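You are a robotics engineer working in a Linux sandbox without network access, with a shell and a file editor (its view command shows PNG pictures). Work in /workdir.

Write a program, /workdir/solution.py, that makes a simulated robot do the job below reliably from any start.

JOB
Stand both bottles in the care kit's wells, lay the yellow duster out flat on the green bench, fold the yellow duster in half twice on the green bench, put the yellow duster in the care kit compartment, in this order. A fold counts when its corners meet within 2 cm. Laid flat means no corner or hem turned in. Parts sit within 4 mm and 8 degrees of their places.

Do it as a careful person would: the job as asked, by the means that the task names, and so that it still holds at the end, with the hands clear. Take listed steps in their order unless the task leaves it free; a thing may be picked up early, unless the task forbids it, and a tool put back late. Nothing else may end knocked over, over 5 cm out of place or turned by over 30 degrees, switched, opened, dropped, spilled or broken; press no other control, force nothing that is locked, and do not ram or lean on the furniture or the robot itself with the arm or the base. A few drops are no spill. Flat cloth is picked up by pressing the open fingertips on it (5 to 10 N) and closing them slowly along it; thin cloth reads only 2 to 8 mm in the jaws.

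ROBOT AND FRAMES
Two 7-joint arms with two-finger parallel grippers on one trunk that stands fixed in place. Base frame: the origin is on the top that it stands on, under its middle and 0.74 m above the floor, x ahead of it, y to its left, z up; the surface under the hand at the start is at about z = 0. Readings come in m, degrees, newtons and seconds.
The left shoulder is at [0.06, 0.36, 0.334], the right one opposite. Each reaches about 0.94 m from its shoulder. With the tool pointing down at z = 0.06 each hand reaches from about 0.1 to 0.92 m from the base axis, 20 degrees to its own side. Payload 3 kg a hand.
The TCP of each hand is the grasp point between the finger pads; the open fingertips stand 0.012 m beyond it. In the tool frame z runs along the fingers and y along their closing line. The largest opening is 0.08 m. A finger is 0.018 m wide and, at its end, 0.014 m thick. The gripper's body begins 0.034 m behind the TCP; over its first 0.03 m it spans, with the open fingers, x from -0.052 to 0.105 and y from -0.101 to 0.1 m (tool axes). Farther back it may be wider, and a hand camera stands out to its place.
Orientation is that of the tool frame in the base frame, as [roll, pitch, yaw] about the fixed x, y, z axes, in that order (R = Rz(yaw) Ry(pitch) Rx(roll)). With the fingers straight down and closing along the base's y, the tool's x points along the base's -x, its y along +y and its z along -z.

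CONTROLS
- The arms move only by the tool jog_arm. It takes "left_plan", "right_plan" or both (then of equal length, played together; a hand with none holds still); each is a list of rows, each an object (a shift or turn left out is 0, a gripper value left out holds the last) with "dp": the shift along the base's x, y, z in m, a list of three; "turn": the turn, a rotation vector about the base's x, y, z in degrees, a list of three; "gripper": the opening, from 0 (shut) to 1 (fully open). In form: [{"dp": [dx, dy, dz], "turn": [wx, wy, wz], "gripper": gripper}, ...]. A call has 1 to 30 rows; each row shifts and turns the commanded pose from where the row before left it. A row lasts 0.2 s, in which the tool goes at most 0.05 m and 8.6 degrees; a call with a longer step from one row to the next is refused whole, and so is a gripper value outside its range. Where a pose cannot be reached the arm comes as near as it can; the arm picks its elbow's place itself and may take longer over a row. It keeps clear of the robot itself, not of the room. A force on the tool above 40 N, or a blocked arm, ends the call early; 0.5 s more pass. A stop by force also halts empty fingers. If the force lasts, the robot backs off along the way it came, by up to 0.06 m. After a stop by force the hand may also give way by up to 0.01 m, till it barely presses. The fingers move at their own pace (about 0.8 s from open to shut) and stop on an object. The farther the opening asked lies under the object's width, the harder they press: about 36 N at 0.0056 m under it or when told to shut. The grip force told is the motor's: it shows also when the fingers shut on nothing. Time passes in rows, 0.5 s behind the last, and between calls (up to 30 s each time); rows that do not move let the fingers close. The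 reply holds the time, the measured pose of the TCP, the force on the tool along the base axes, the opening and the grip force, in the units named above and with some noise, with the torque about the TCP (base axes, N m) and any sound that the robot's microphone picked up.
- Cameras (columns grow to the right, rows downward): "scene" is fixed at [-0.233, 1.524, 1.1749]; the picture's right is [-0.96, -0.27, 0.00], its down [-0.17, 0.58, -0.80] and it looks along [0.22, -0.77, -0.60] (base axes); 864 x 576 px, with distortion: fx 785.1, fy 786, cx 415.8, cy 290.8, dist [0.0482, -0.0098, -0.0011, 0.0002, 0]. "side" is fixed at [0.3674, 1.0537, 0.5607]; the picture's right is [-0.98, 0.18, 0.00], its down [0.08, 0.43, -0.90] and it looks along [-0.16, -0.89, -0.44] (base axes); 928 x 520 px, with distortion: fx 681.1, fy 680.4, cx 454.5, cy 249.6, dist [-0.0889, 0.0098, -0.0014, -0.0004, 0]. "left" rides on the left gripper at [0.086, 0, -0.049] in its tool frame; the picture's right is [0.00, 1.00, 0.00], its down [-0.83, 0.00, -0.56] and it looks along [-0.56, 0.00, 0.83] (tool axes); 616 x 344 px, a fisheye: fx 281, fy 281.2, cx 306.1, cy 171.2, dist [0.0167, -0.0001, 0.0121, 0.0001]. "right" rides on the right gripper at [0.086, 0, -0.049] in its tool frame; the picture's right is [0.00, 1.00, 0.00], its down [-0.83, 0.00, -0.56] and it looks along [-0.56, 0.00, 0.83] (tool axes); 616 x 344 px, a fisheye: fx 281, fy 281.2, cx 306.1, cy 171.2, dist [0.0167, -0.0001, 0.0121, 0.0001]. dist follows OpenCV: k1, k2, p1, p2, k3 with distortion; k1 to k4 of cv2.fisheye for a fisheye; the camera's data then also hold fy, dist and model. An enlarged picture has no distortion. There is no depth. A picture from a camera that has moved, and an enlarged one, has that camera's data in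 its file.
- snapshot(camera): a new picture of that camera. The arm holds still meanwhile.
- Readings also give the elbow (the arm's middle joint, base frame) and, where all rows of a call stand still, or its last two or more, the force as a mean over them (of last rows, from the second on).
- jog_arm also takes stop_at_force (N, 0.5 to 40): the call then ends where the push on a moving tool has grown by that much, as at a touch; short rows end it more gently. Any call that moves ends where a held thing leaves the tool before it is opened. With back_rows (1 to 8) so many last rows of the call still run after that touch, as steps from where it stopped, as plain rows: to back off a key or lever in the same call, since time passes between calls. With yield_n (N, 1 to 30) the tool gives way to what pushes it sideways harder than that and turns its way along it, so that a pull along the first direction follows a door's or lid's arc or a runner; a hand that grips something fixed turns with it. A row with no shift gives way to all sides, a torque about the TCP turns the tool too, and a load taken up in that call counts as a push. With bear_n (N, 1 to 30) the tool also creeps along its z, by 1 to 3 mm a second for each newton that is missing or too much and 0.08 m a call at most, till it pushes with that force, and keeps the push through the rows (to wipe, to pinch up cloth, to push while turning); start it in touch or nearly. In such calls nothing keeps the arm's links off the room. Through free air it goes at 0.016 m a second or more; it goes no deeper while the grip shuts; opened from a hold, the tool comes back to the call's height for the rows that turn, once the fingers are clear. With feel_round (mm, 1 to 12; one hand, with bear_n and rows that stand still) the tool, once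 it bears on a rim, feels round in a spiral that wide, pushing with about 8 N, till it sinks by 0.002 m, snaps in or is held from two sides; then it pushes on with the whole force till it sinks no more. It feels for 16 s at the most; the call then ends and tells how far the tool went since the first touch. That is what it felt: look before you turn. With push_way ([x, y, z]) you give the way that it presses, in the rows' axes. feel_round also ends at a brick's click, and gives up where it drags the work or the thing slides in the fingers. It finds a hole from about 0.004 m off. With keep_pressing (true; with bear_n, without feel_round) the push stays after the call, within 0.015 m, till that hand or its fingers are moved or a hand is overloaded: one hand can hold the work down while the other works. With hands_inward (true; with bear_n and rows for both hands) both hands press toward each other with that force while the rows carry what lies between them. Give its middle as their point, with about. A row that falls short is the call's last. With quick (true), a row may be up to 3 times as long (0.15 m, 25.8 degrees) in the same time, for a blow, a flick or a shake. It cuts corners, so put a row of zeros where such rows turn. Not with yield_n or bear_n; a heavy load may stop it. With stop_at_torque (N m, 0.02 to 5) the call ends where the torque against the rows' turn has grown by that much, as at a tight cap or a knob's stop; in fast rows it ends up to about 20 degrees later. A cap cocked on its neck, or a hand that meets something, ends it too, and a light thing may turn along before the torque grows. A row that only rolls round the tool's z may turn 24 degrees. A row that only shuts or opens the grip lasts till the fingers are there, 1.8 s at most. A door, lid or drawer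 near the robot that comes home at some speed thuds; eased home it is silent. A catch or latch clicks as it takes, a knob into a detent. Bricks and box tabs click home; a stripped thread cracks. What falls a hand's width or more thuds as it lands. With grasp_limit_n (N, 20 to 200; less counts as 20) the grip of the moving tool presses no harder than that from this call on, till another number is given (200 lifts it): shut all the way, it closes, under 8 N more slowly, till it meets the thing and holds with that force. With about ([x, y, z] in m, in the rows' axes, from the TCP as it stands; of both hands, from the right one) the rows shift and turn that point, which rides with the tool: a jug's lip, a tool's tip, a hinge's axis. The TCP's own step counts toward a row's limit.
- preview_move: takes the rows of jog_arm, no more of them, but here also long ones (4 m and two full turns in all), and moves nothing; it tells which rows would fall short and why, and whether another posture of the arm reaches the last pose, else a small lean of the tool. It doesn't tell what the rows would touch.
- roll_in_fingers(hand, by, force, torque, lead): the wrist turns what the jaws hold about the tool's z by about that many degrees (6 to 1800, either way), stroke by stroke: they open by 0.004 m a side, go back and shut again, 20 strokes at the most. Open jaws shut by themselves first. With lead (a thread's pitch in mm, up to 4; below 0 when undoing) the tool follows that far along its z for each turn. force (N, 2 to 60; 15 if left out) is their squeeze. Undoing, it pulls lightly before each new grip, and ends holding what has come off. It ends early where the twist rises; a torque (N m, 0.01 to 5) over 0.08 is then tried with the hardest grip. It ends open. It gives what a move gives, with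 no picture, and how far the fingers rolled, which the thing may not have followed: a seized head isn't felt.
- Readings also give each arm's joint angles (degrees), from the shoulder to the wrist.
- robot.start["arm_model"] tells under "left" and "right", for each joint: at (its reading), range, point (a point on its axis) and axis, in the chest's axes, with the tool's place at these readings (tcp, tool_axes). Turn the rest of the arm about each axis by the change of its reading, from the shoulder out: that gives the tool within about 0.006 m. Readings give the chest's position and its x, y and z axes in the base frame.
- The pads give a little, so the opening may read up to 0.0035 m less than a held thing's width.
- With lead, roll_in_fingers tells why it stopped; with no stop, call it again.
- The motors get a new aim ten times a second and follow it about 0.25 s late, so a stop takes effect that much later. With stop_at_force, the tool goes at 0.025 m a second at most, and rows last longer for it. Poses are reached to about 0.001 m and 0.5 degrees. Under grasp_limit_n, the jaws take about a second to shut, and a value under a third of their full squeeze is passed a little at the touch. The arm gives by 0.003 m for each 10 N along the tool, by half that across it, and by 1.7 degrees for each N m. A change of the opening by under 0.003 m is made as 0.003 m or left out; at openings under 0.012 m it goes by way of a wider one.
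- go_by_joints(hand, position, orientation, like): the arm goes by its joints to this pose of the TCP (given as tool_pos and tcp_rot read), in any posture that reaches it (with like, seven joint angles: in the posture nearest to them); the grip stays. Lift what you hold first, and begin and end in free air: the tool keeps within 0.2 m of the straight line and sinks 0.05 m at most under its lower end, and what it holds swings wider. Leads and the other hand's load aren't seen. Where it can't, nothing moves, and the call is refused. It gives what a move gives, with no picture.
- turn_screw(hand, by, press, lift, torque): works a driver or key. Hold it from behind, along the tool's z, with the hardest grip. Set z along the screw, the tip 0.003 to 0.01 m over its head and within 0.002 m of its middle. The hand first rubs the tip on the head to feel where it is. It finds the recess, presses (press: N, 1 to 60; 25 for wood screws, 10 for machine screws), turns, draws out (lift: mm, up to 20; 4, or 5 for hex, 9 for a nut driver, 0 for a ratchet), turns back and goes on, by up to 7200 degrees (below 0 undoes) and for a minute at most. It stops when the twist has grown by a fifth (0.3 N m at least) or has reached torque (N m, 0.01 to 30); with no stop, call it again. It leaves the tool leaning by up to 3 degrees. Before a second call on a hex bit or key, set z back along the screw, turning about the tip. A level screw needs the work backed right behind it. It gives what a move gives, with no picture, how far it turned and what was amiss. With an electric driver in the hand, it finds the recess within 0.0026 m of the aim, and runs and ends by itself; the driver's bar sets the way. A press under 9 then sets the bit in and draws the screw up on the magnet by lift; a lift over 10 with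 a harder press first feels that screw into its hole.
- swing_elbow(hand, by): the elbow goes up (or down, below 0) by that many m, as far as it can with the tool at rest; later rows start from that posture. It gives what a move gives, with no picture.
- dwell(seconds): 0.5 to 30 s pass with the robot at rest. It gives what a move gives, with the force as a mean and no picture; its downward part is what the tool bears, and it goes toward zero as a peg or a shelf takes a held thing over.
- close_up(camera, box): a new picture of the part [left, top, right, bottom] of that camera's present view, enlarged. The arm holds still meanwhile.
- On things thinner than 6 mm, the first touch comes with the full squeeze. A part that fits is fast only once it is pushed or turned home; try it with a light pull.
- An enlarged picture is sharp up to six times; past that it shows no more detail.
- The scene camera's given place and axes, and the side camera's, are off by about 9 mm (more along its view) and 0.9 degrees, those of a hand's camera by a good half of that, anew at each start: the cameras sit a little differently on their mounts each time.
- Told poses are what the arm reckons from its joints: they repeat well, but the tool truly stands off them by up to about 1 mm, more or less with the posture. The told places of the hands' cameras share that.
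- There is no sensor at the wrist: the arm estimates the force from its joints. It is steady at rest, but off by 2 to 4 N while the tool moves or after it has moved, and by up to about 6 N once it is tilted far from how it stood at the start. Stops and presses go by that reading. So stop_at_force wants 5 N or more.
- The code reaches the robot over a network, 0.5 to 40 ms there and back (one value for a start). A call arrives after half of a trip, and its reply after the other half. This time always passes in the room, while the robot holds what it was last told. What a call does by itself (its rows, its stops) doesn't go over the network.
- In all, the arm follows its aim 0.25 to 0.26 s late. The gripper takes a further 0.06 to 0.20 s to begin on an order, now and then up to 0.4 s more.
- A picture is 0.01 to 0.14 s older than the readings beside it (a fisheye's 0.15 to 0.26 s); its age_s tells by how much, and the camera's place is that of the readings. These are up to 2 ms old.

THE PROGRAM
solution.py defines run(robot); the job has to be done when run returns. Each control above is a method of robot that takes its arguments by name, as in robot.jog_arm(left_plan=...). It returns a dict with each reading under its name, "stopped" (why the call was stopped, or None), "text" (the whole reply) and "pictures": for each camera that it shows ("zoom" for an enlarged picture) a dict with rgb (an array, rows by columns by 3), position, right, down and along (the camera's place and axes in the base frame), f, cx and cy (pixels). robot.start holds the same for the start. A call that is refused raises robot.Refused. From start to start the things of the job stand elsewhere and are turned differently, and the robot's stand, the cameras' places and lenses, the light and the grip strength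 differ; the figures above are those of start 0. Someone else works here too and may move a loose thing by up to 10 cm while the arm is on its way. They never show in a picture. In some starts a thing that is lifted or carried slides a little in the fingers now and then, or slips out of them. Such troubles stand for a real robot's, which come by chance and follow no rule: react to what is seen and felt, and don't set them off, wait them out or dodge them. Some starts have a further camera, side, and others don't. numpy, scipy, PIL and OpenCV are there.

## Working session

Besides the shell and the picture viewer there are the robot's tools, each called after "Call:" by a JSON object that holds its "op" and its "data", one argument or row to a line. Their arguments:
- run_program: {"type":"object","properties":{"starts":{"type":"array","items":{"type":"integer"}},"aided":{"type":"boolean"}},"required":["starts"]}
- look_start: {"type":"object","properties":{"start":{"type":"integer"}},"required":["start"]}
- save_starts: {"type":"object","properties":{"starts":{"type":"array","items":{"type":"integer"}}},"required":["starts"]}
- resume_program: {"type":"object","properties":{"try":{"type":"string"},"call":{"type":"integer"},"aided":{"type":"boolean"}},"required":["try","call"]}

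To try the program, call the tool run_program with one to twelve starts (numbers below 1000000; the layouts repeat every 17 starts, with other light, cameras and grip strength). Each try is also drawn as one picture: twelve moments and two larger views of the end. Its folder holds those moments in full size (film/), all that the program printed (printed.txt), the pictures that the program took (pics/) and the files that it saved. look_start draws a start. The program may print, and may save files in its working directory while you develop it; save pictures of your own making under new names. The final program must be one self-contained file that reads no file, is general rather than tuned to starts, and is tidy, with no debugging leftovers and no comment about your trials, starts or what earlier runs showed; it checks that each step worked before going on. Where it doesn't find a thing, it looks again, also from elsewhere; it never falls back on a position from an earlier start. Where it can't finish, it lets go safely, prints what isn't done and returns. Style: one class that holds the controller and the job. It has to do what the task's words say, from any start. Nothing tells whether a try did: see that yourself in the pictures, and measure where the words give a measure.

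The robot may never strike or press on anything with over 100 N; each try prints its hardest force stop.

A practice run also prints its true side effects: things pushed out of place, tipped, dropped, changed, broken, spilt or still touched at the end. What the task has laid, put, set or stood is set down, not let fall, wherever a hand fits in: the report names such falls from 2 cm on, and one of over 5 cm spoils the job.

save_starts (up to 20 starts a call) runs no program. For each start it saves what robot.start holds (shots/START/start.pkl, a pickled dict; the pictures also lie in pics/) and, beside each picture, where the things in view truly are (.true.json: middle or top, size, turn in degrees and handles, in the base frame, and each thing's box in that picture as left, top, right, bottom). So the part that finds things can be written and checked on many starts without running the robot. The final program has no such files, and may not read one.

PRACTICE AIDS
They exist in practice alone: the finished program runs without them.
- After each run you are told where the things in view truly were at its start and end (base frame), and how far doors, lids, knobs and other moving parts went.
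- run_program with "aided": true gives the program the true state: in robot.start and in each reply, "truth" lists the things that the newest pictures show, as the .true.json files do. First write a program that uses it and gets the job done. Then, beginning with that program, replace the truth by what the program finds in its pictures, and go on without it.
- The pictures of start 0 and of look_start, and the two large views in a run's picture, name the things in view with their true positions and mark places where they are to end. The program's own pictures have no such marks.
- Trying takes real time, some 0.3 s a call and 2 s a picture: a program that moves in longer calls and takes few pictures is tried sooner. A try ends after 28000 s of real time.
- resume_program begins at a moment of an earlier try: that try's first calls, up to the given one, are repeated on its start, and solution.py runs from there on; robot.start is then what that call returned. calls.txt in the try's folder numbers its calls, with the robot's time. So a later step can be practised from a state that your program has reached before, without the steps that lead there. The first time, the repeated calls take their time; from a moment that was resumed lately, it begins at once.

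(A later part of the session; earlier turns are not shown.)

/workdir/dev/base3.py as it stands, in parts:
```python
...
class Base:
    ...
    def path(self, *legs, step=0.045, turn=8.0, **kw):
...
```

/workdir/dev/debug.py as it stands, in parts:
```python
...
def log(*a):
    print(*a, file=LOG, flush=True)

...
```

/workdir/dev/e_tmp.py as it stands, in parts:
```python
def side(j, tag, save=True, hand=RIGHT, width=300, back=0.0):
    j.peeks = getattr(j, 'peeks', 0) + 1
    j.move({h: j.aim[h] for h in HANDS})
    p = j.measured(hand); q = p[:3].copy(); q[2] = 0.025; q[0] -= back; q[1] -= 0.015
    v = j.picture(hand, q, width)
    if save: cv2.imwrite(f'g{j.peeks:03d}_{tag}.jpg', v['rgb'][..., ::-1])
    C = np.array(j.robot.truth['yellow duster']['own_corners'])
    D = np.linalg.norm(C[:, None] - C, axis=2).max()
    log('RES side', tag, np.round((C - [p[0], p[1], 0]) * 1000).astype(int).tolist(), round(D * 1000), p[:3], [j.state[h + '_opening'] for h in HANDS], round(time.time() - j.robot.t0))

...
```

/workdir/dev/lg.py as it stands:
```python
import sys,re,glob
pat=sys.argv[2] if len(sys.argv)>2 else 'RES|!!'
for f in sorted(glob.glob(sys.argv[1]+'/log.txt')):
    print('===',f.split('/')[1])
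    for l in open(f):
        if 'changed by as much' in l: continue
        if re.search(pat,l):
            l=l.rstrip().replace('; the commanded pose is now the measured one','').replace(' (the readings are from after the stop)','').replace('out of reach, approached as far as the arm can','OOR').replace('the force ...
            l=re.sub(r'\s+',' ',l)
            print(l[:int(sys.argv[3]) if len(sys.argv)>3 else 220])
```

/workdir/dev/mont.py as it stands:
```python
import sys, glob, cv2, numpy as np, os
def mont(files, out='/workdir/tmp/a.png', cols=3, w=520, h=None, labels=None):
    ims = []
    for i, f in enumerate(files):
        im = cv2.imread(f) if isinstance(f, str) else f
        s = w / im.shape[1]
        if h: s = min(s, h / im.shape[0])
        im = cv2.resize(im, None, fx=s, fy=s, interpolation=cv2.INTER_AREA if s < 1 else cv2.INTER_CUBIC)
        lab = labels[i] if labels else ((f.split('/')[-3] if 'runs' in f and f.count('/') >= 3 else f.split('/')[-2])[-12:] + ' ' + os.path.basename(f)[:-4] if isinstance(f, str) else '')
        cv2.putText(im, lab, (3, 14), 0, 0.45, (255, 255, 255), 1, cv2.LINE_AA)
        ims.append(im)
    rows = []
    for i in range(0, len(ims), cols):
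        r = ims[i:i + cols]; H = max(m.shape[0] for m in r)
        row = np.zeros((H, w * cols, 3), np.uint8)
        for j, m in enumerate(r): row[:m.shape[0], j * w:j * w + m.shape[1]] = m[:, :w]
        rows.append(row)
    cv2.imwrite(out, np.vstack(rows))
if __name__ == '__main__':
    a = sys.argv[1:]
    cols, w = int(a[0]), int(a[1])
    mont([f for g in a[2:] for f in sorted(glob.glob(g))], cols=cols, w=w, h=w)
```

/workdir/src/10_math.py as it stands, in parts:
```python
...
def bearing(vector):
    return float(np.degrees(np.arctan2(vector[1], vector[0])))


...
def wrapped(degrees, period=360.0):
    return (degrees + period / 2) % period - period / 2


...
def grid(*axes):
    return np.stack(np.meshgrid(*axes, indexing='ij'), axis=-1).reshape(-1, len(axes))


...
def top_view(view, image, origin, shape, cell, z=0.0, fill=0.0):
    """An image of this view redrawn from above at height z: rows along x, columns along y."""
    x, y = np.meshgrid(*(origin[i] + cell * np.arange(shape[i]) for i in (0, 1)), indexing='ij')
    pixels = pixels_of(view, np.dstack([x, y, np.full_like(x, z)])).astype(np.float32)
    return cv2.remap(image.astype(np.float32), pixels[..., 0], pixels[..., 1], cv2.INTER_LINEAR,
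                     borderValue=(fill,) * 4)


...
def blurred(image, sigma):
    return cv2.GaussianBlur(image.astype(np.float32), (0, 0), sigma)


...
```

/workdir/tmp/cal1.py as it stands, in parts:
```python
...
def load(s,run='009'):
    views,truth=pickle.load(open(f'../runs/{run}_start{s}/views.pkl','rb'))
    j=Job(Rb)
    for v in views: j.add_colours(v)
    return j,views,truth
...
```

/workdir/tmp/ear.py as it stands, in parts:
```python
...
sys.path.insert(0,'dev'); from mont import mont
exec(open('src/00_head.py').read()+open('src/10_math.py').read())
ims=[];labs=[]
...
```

View /workdir/tmp/a.png

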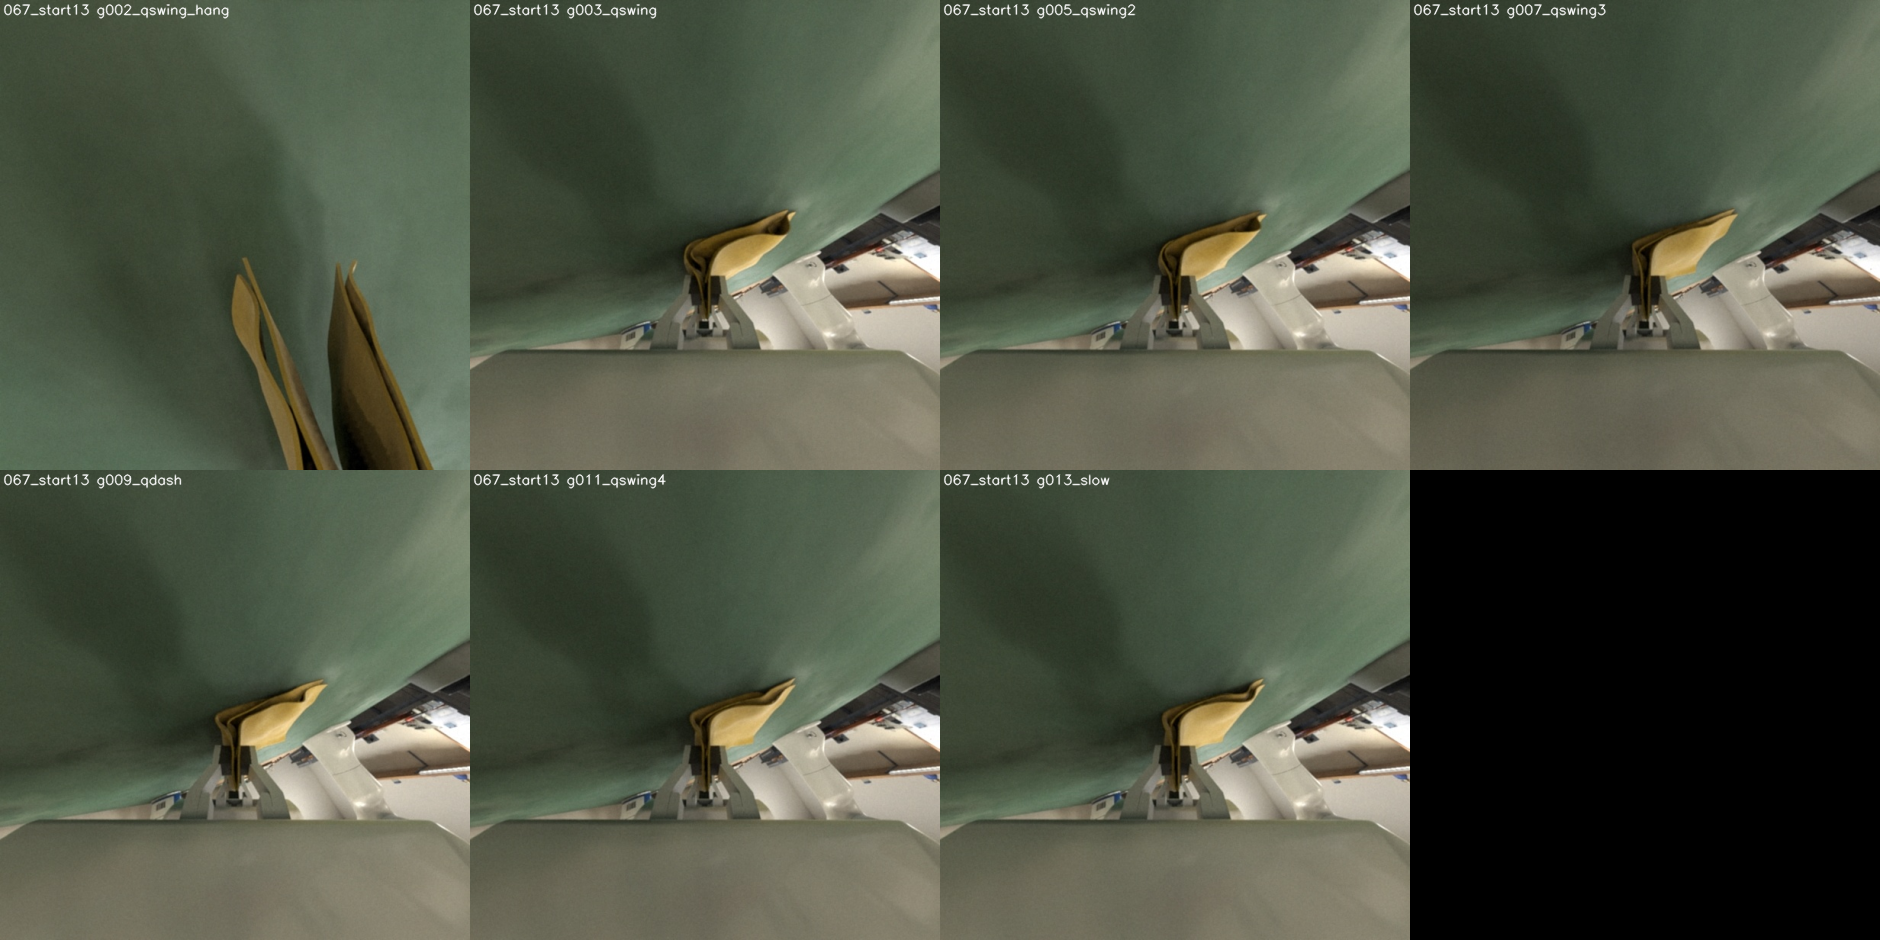

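```bash
cd /workdir; grep -h "RES note" runs/065_start{0,3,4,5,6,7}/log.txt | grep -E "F2|fold2" | head -40 | cut -c1-60 | tr '\n' '|'; for s in 0 3 4 5 6 7; do echo; echo "== $s"; sed -n '/RES note.*fold2/,/RES RESULT F2/p' runs/065_start$s/log.txt | grep -E "RES (pinch|before|RESULT)" | head -6 | cut -c1-230; grep -m1 "RESULT F1" runs/065_start$s/log.txt; done; cat > tmp/f2pics.py <<'E'
import sys,re,glob,cv2,pickle,numpy as np
sys.path.insert(0,'dev'); from mont import mont
exec(open('src/00_head.py').read()+open('src/10_math.py').read())
ims=[];labs=[]
for a in sys.argv[2:]:
    s,n=map(int,a.split('.'))
    d=pickle.load(open(f'runs/{sys.argv[1]}_start{s}/n{n:02d}.pkl','rb')); v=d['view']; C=np.array(d['truth']['own_corners'])
    o=np.array(d['truth']['centre'][:2])-0.115; cell=0.0005
    im=np.clip(top_view(v,v['rgb'],o,(460,460),cell,0.004),0,255).astype(np.uint8)[...,::-1].copy()
    for k,c in enumerate(C):
        p=tuple(int(t) for t in ((c[:2]-o)/cell)[::-1]); cv2.circle(im,p,3,(0,0,255),1); cv2.putText(im,str(k),p,0,0.5,(255,0,0))
    ims.append(im); labs.append(f'{a} z={(C[:,2]*1000).round()}')
mont(ims,cols=4,w=460,labels=labs)
E
python3 tmp/f2pics.py 065 0.15 3.30 4.13 5.17 6.11 7.12 6.17 5.24
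```

```text
RES note 14 fold2 4.8 0.557 0.51 call 284 rt 1130|RES note 15 F2 0 0.291 0.28 call 321 rt 1296|RES note 17 F2 0 0.291 0.27 call 336 rt 1356|RES note 19 F2 0 0.224 0.2 call 350 rt 1463|RES note 21 F2 0 0.215 0.2 call 360 rt 1497|RES note 23 F2 0 0.209 0.19 call 370 rt 1525|RES note 25 F2 0 0.203 0.18 call 380 rt 1552|RES note 27 F2 0 0.214 0.2 call 390 rt 1578|RES note 29 fold2 5.7 0.569 0.52 call 582 rt 2561|RES note 30 F2 0 0.272 0.26 call 623 rt 2741|RES note 12 fold2 7.0 0.548 0.53 call 242 rt 1223|RES note 13 F2 0 0.257 0.25 call 282 rt 1417|RES note 16 fold2 -1.6 0.563 0.52 call 301 rt 1499|RES note 17 F2 0 0.277 0.26 call 332 rt 1622|RES note 19 F2 0 0.281 0.27 call 346 rt 1674|RES note 21 F2 0 0.261 0.23 call 360 rt 1749|RES note 23 F2 0 0.279 0.26 call 373 rt 1787|RES note 10 fold2 4.4 0.561 0.51 call 216 rt 1031|RES note 11 F2 0 0.26 0.25 call 260 rt 1239|RES note 13 F2 0 0.26 0.24 call 274 rt 1303|RES note 15 F2 0 0.244 0.22 call 285 rt 1384|RES note 17 F2 0 0.25 0.23 call 295 rt 1412|RES note 11 fold2 2.0 0.561 0.53 call 189 rt 849|RES note 12 F2 0 0.288 0.27 call 230 rt 1032|
== 0
RES pinch 0 {'left': (0.003, 35.9, array([  0.533,   0.079, -90.   , -18.   ,   0.048])), 'right': (0.0067, 27.1, array([  0.535,  -0.035,  90.273, -18.   ,   0.048]))}
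RES pinch 1 {'left': (0.0041, 36.0, array([  0.533,   0.079, -90.   , -18.   ,   0.055]))}
RES before wipe [[0.31, -0.047, 0.008], [0.264, -0.025, 0.001], [0.242, -0.041, 0.001], [0.305, -0.05, 0.009]]
RES RESULT F2  d01 d23 d12 d30 d02 d13 [28.  8. 28. 14. 12. 34.] [0.165 0.167] 0.95
RES RESULT F1  d01 d23 d12 d30 d02 d13 [299. 313.  28.   7. 319. 294.] [0.161 0.323] 0.96

== 3
RES pinch 0 {'left': (0.0028, 11.5, array([  0.523,   0.083, -91.819, -18.   ,   0.048])), 'right': (0.0028, 9.3, array([  0.522,  -0.034,  88.174, -18.   ,   0.048]))}
RES pinch 1 {'left': (0.0046, 26.8, array([  0.523,   0.083, -91.819, -18.   ,   0.055])), 'right': (0.0115, 26.6, array([  0.522,  -0.034,  88.174, -18.   ,   0.055]))}
RES before wipe [[0.405, 0.05, 0.023], [0.261, -0.016, 0.001], [0.241, -0.033, 0.004], [0.314, -0.041, 0.006]]
RES RESULT F2  d01 d23 d12 d30 d02 d13 [116.  22.  25. 134. 141.  29.] [0.167 0.168] 0.87
RES RESULT F1  d01 d23 d12 d30 d02 d13 [302. 316.  26.   6. 321. 297.] [0.163 0.322] 0.98

== 4
RES pinch 0 {'left': (0.0024, 15.2, array([  0.525,   0.078, -90.058, -18.   ,   0.048])), 'right': (0.0051, 25.0, array([  0.524,  -0.037,  89.391, -18.   ,   0.048]))}
RES pinch 1 {'left': (0.0048, 8.8, array([  0.525,   0.078, -90.058, -18.   ,   0.055]))}
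RES before wipe [[0.308, -0.041, 0.015], [0.263, -0.025, 0.001], [0.248, -0.04, 0.001], [0.334, -0.041, 0.007]]
RES RESULT F2  d01 d23 d12 d30 d02 d13 [35. 35. 22. 13. 46. 26.] [0.163 0.164] 0.87
RES RESULT F1  d01 d23 d12 d30 d02 d13 [298. 311.  21.   7. 314. 295.] [0.16  0.318] 0.97

== 5
RES pinch 0 {'left': (0.0031, 21.0, array([  0.536,   0.098, -87.254, -18.   ,   0.048])), 'right': (0.0049, 13.3, array([  0.541,  -0.02 ,  92.043, -18.   ,   0.048]))}
RES before wipe [[0.327, -0.044, 0.008], [0.257, -0.051, 0.001], [0.258, -0.052, 0.003], [0.324, -0.044, 0.018]]
RES RESULT F2  d01 d23 d12 d30 d02 d13 [32.  9.  2. 31. 30.  8.] [0.16  0.162] 0.97
RES RESULT F1  d01 d23 d12 d30 d02 d13 [317. 309.   2.  15. 317. 309.] [0.163 0.322] 0.96

== 6
RES pinch 0 {'left': (0.0025, 13.0, array([  0.532,   0.08 , -93.385, -18.   ,   0.048])), 'right': (0.0025, 21.7, array([  0.526,  -0.036,  85.876, -18.   ,   0.048]))}
RES pinch 1 {'left': (0.0038, 12.2, array([  0.532,   0.08 , -93.385, -18.   ,   0.055])), 'right': (0.0023, 41.0, array([  0.526,  -0.036,  85.876, -18.   ,   0.055]))}
RES pinch 2 {'right': (0.0032, 40.9, array([  0.526,  -0.036,  85.876, -18.   ,   0.062]))}
RES before wipe [[0.315, -0.033, 0.013], [0.312, -0.018, 0.018], [0.246, -0.02, 0.001], [0.25, -0.023, 0.002]]
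RES RESULT F2  d01 d23 d12 d30 d02 d13 [10.  5. 26. 27. 31. 22.] [0.153 0.167] 0.92
RES RESULT F1  d01 d23 d12 d30 d02 d13 [  7.   4. 316. 319. 322. 313.] [0.161 0.324] 0.97

== 7
RES pinch 0 {'left': (0.003, 35.0, array([  0.533,   0.082, -90.179, -18.   ,   0.048])), 'right': (0.0029, 15.7, array([  0.532,  -0.033,  89.995, -18.   ,   0.048]))}
RES pinch 1 {'left': (0.0044, 34.7, array([  0.533,   0.082, -90.179, -18.   ,   0.055])), 'right': (0.0061, 4.1, array([  0.532,  -0.033,  89.995, -18.   ,   0.055]))}
RES before wipe [[0.328, -0.042, 0.014], [0.327, -0.037, 0.014], [0.245, -0.038, 0.001], [0.252, -0.043, 0.005]]
RES RESULT F2  d01 d23 d12 d30 d02 d13 [63. 11. 67. 13. 19. 58.] [0.167 0.169] 0.92
RES RESULT F1  d01 d23 d12 d30 d02 d13 [  9.   8. 315. 314. 320. 309.] [0.16  0.325] 0.97
```

View /workdir/tmp/a.png

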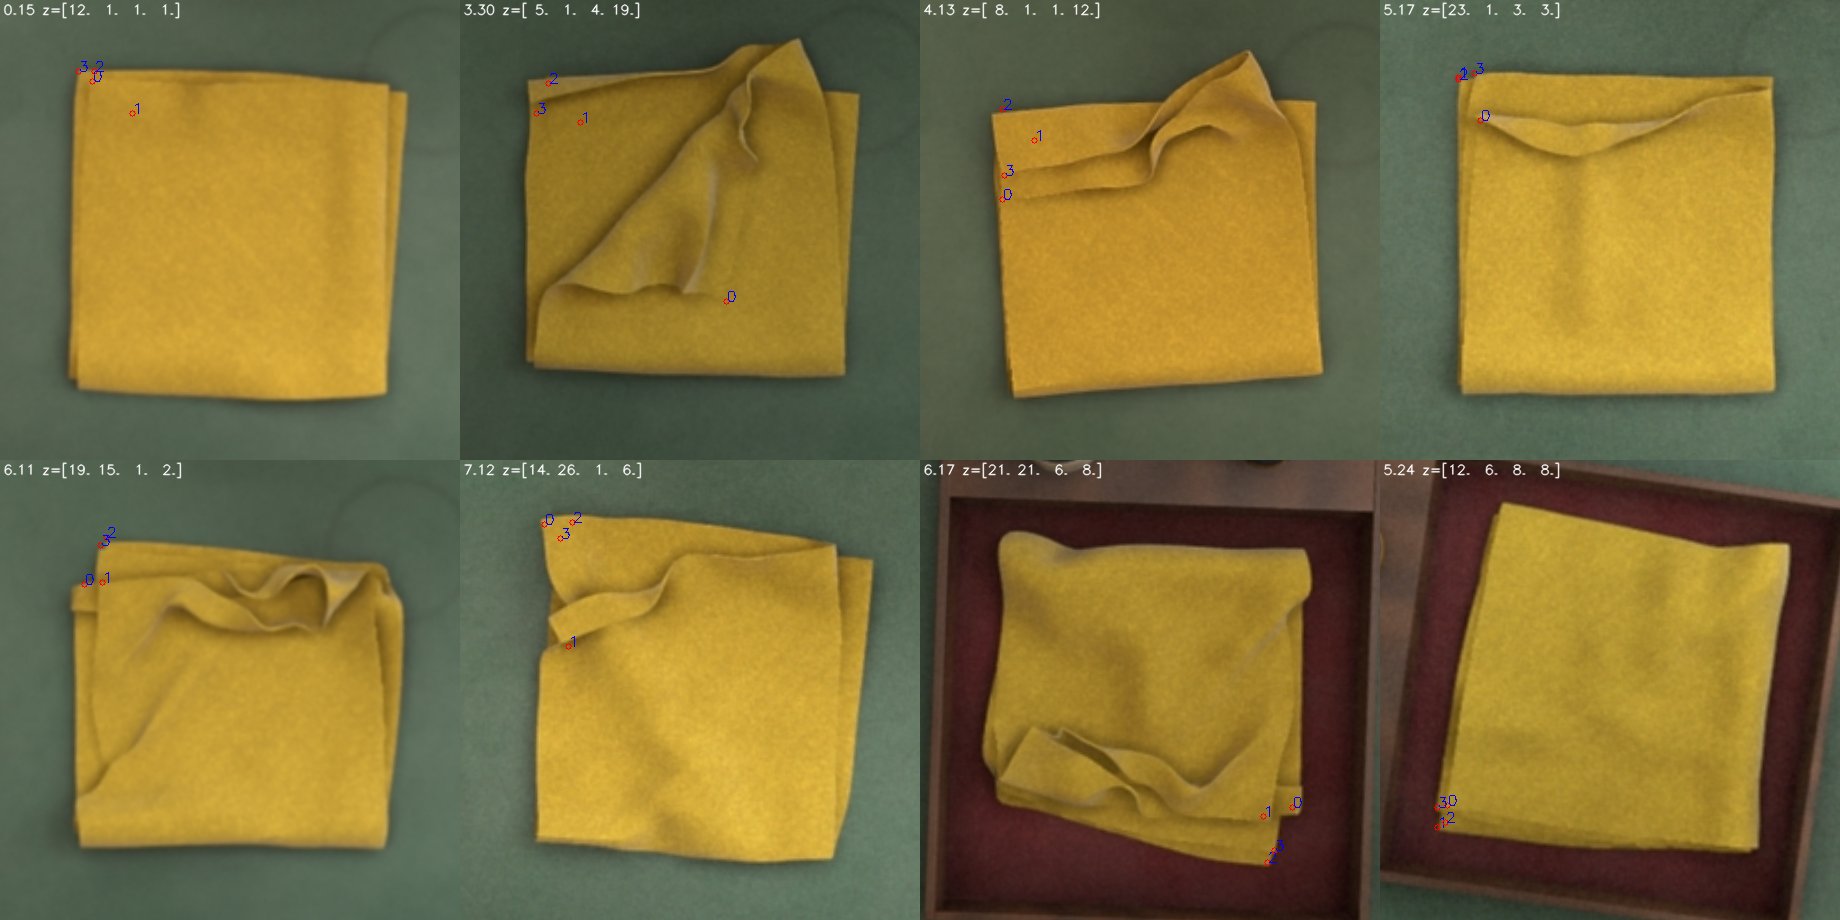

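```bash
cd /workdir; for r in runs/04[5-9]*; do echo $r $(ls $r | grep '^g0' | tr '\n' ' '); done; r=$(dirname $(ls runs/04*/g*z-14.jpg | head -1)); python3 dev/lg.py "$r" 'RES' 200; python3 dev/mont.py 3 620 "$r/g00[2-7]*.jpg"
```

```text
runs/045_start13
runs/046_start13 g002_hang.jpg g003_z2.jpg g004_z-7.jpg g005_z-14.jpg g006_z-24.jpg g007_z-48.jpg g008_laid.jpg g010_tilt15.jpg g012_tilt30.jpg g014_tilt-15.jpg g016_tilt45.jpg g018_tilt30fast.jpg g020_plain.jpg
runs/047_start13
runs/048_start13
runs/049_start13
=== 046_start13
RES side pinched [[132, -15, 1], [-124, -14, 1], [-126, -16, 5], [126, -18, 2]] 258 [ 0.4 -0.023 0.017] [0.0051, 0.0076] 53
RES side hang [[-13, -9, 1], [-14, -13, 14], [-24, -16, 16], [4, -12, 11]] 29 [ 0.249 -0.023 0.152] [0.0046, 0.0074] 85
RES side z2 [[-32, -10, 1], [-21, -14, 5], [-26, -17, 7], [5, -12, 1]] 37 [ 0.289 -0.023 0.142] [0.0046, 0.0074] 93
RES side z-7 [[-46, -11, 1], [-34, -15, 2], [-35, -18, 3], [-24, -13, 1]] 22 [ 0.329 -0.023 0.133] [0.0046, 0.0074] 103
RES side z-14 [[-56, -12, 1], [-45, -15, 2], [-45, -18, 3], [-17, -18, 1]] 39 [ 0.364 -0.023 0.126] [0.0046, 0.0074] 112
RES side z-24 [[-67, -11, 1], [-56, -15, 2], [-56, -18, 4], [-35, -19, 1]] 33 [ 0.394 -0.023 0.116] [0.0046, 0.0074] 121
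RES side z-48 [[-97, -10, 1], [-85, -14, 3], [-86, -18, 5], [-66, -19, 1]] 33 [ 0.424 -0.024 0.092] [0.0046, 0.0074] 130
RES side laid [[-140, -9, 1], [-128, -14, 4], [-129, -17, 6], [-112, -19, 1]] 30 [ 0.477 -0.023 0.037] [0.0046, 0.0074] 144
RES side tilt15_hang [[1, -25, 14], [-5, -28, 30], [-16, -32, 34], [2, -28, 27]] 27 [ 0.249 -0.023 0.167] [0.0046, 0.0074] 165
RES side tilt15 [[-140, -9, 1], [-125, -15, 4], [-127, -17, 8], [-118, -17, 1]] 23 [ 0.477 -0.024 0.037] [0.0046, 0.0074] 188
RES side tilt30_hang [[-7, -40, 30], [-16, -42, 48], [-23, -44, 51], [-6, -43, 46]] 27 [ 0.249 -0.021 0.182] [0.0046, 0.0074] 208
RES side tilt30 [[-133, -14, 1], [-124, -18, 4], [-128, -17, 8], [-114, -22, 1]] 21 [ 0.476 -0.023 0.037] [0.0046, 0.0074] 230
RES side tilt-15_hang [[-16, 10, 1], [-9, 5, 13], [-19, 2, 15], [-3, 5, 10]] 17 [ 0.249 -0.022 0.152] [0.0046, 0.0074] 253
RES side tilt-15 [[-142, -6, 1], [-128, -10, 4], [-130, -14, 8], [-119, -12, 1]] 24 [ 0.477 -0.024 0.037] [0.0046, 0.0074] 274
RES side tilt45_hang [[-4, -55, 48], [-7, -53, 65], [-16, -57, 69], [-2, -55, 65]] 24 [ 0.249 -0.018 0.197] [0.0046, 0.0074] 295
RES side tilt45 [[-145, 30, 16], [-139, 27, 4], [-162, 21, 11], [-105, 9, 1]] 59 [ 0.477 -0.023 0.037] [0.0046, 0.0074] 315
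RES side tilt30fast_hang [[29, 60, 4], [31, 75, 3], [8, 49, 3], [63, 118, 1]] 88 [ 0.249 -0.021 0.182] [0.0046, 0.0074] 334
RES side tilt30fast [[-138, 88, 16], [-134, 93, 9], [-146, 91, 13], [-66, 108, 1]] 83 [ 0.477 -0.023 0.037] [0.0046, 0.0074] 348
RES side plain_hang [[2, 72, 1], [7, 85, 3], [-7, 65, 5], [52, 121, 1]] 81 [ 0.249 -0.023 0.152] [0.0046, 0.0074] 366
RES side plain [[-161, 110, 4], [-144, 103, 3], [-148, 99, 7], [-87, 97, 1]] 75 [ 0.477 -0.023 0.037] [0.0046, 0.0074] 387
```

View /workdir/tmp/a.png

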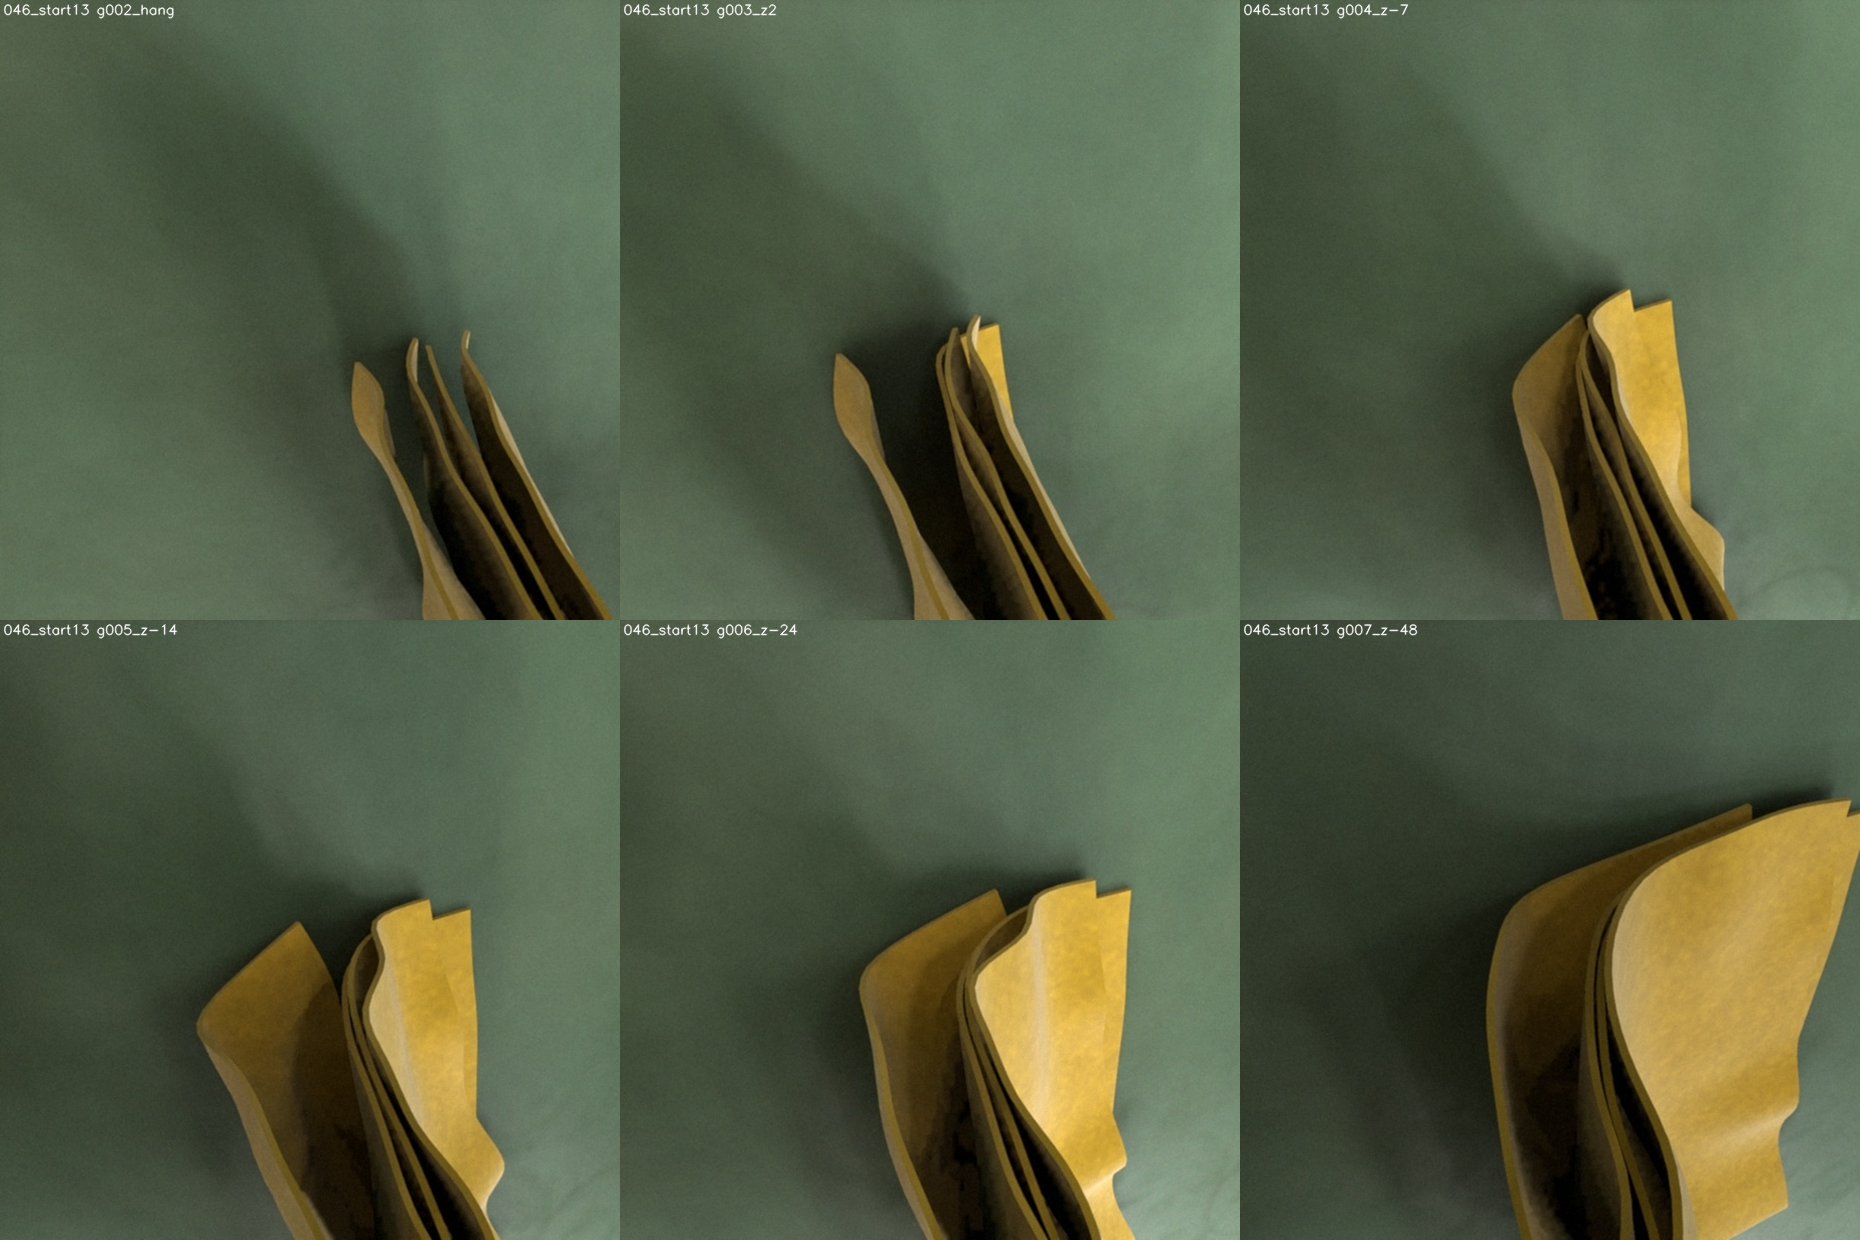

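```bash
cd /workdir; cp -r src src_v5; cat > tmp/twill.py <<'E'
import sys,glob,pickle,numpy as np,cv2
sys.path.insert(0,'dev'); from mont import mont
exec(open('src/00_head.py').read()+open('src/10_math.py').read())
ims=[];labs=[]
for f in sorted(glob.glob('runs/065_start*/n*.pkl')):
    d=pickle.load(open(f,'rb')); T=d['truth']
    if T['lies_open']<0.94: continue
    v=d['view']; C=np.array(T['own_corners'])[:,:2]; m=C.mean(0); cell=0.0005; n=320
    im=top_view(v,np.log(v['rgb'][...,:2].mean(2)+4),m-n*cell/2,(n,n),cell,0.002)
    im=(im-blurred(im,8))*np.outer(np.hanning(n),np.hanning(n))
    F=np.abs(np.fft.fftshift(np.fft.fft2(im))); 
    k=grid(*[np.arange(n)-n//2]*2).reshape(n,n,2); r=np.linalg.norm(k,axis=2)
    G=blurred(F**2,1.0)*(r>12); p=np.array(np.unravel_index(G.argmax(),G.shape))-n//2
    print(f[9:], 'period mm',round(n*cell/np.linalg.norm(p)*1000,1),'angle to diag13',round(wrapped(bearing(p)-bearing(C[3]-C[1]),180)),'peak/med',round(G.max()/np.median(G[abs(r-np.linalg.norm(p))<3]),1), v['rgb'].shape)
    if len(ims)<12 and (not labs or labs[-1][:7]!=f[9:16]):
        ims.append(cv2.cvtColor(np.clip(np.log(F+1e-3)*60+150,0,255).astype(np.uint8),cv2.COLOR_GRAY2BGR)); labs.append(f[9:])
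mont(ims,cols=6,w=320,labels=labs)
E
python3 tmp/twill.py
```

```text
start0/n07.pkl period mm 9.8 angle to diag13 3 peak/med 27.7 (616, 616, 3)
start0/n08.pkl period mm 9.8 angle to diag13 3 peak/med 27.2 (616, 616, 3)
start0/n12.pkl period mm 9.8 angle to diag13 -3 peak/med 28.4 (616, 616, 3)
start12/n14.pkl period mm 9.8 angle to diag13 3 peak/med 25.7 (616, 616, 3)
start15/n11.pkl period mm 9.8 angle to diag13 0 peak/med 39.6 (616, 616, 3)
start15/n12.pkl period mm 9.4 angle to diag13 3 peak/med 27.2 (616, 616, 3)
start2/n05.pkl period mm 10.3 angle to diag13 0 peak/med 21.6 (616, 616, 3)
start2/n08.pkl period mm 9.8 angle to diag13 1 peak/med 21.7 (616, 616, 3)
start2/n17.pkl period mm 13.3 angle to diag13 3 peak/med 88.1 (616, 616, 3)
start2/n18.pkl period mm 9.0 angle to diag13 2 peak/med 23.1 (616, 616, 3)
start2/n20.pkl period mm 9.8 angle to diag13 -3 peak/med 22.7 (616, 616, 3)
start3/n14.pkl period mm 9.8 angle to diag13 0 peak/med 25.4 (616, 616, 3)
start3/n15.pkl period mm 9.8 angle to diag13 0 peak/med 24.0 (616, 616, 3)
start3/n21.pkl period mm 9.8 angle to diag13 1 peak/med 26.0 (616, 616, 3)
start3/n22.pkl period mm 9.8 angle to diag13 0 peak/med 26.3 (616, 616, 3)
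start3/n23.pkl period mm 9.8 angle to diag13 2 peak/med 22.5 (616, 616, 3)
start3/n24.pkl period mm 9.8 angle to diag13 2 peak/med 19.9 (616, 616, 3)
start3/n25.pkl period mm 9.8 angle to diag13 1 peak/med 26.5 (616, 616, 3)
start3/n27.pkl period mm 10.3 angle to diag13 -1 peak/med 25.2 (616, 616, 3)
start4/n10.pkl period mm 9.8 angle to diag13 1 peak/med 25.7 (616, 616, 3)
start5/n14.pkl period mm 10.3 angle to diag13 0 peak/med 18.2 (616, 616, 3)
start6/n06.pkl period mm 9.4 angle to diag13 1 peak/med 24.6 (616, 616, 3)
start6/n08.pkl period mm 9.4 angle to diag13 1 peak/med 28.1 (616, 616, 3)
start7/n06.pkl period mm 10.3 angle to diag13 1 peak/med 20.3 (616, 616, 3)
start7/n07.pkl period mm 10.3 angle to diag13 2 peak/med 21.9 (616, 616, 3)
start7/n09.pkl period mm 10.2 angle to diag13 0 peak/med 19.2 (616, 616, 3)
start7/n21.pkl period mm 9.8 angle to diag13 1 peak/med 23.7 (616, 616, 3)
start8/n16.pkl period mm 10.2 angle to diag13 0 peak/med 23.5 (616, 616, 3)
start8/n17.pkl period mm 9.8 angle to diag13 -2 peak/med 25.6 (616, 616, 3)
start9/n06.pkl period mm 9.4 angle to diag13 1 peak/med 25.9 (616, 616, 3)
start9/n09.pkl period mm 9.4 angle to diag13 1 peak/med 21.8 (616, 616, 3)
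start9/n10.pkl period mm 9.4 angle to diag13 0 peak/med 25.1 (616, 616, 3)
start9/n13.pkl period mm 9.8 angle to diag13 0 peak/med 24.6 (616, 616, 3)
start9/n15.pkl period mm 9.8 angle to diag13 0 peak/med 24.4 (616, 616, 3)
start9/n18.pkl period mm 9.4 angle to diag13 0 peak/med 26.5 (616, 616, 3)
start9/n20.pkl period mm 9.8 angle to diag13 -1 peak/med 25.5 (616, 616, 3)
start9/n21.pkl period mm 9.4 angle to diag13 0 peak/med 26.1 (616, 616, 3)
```

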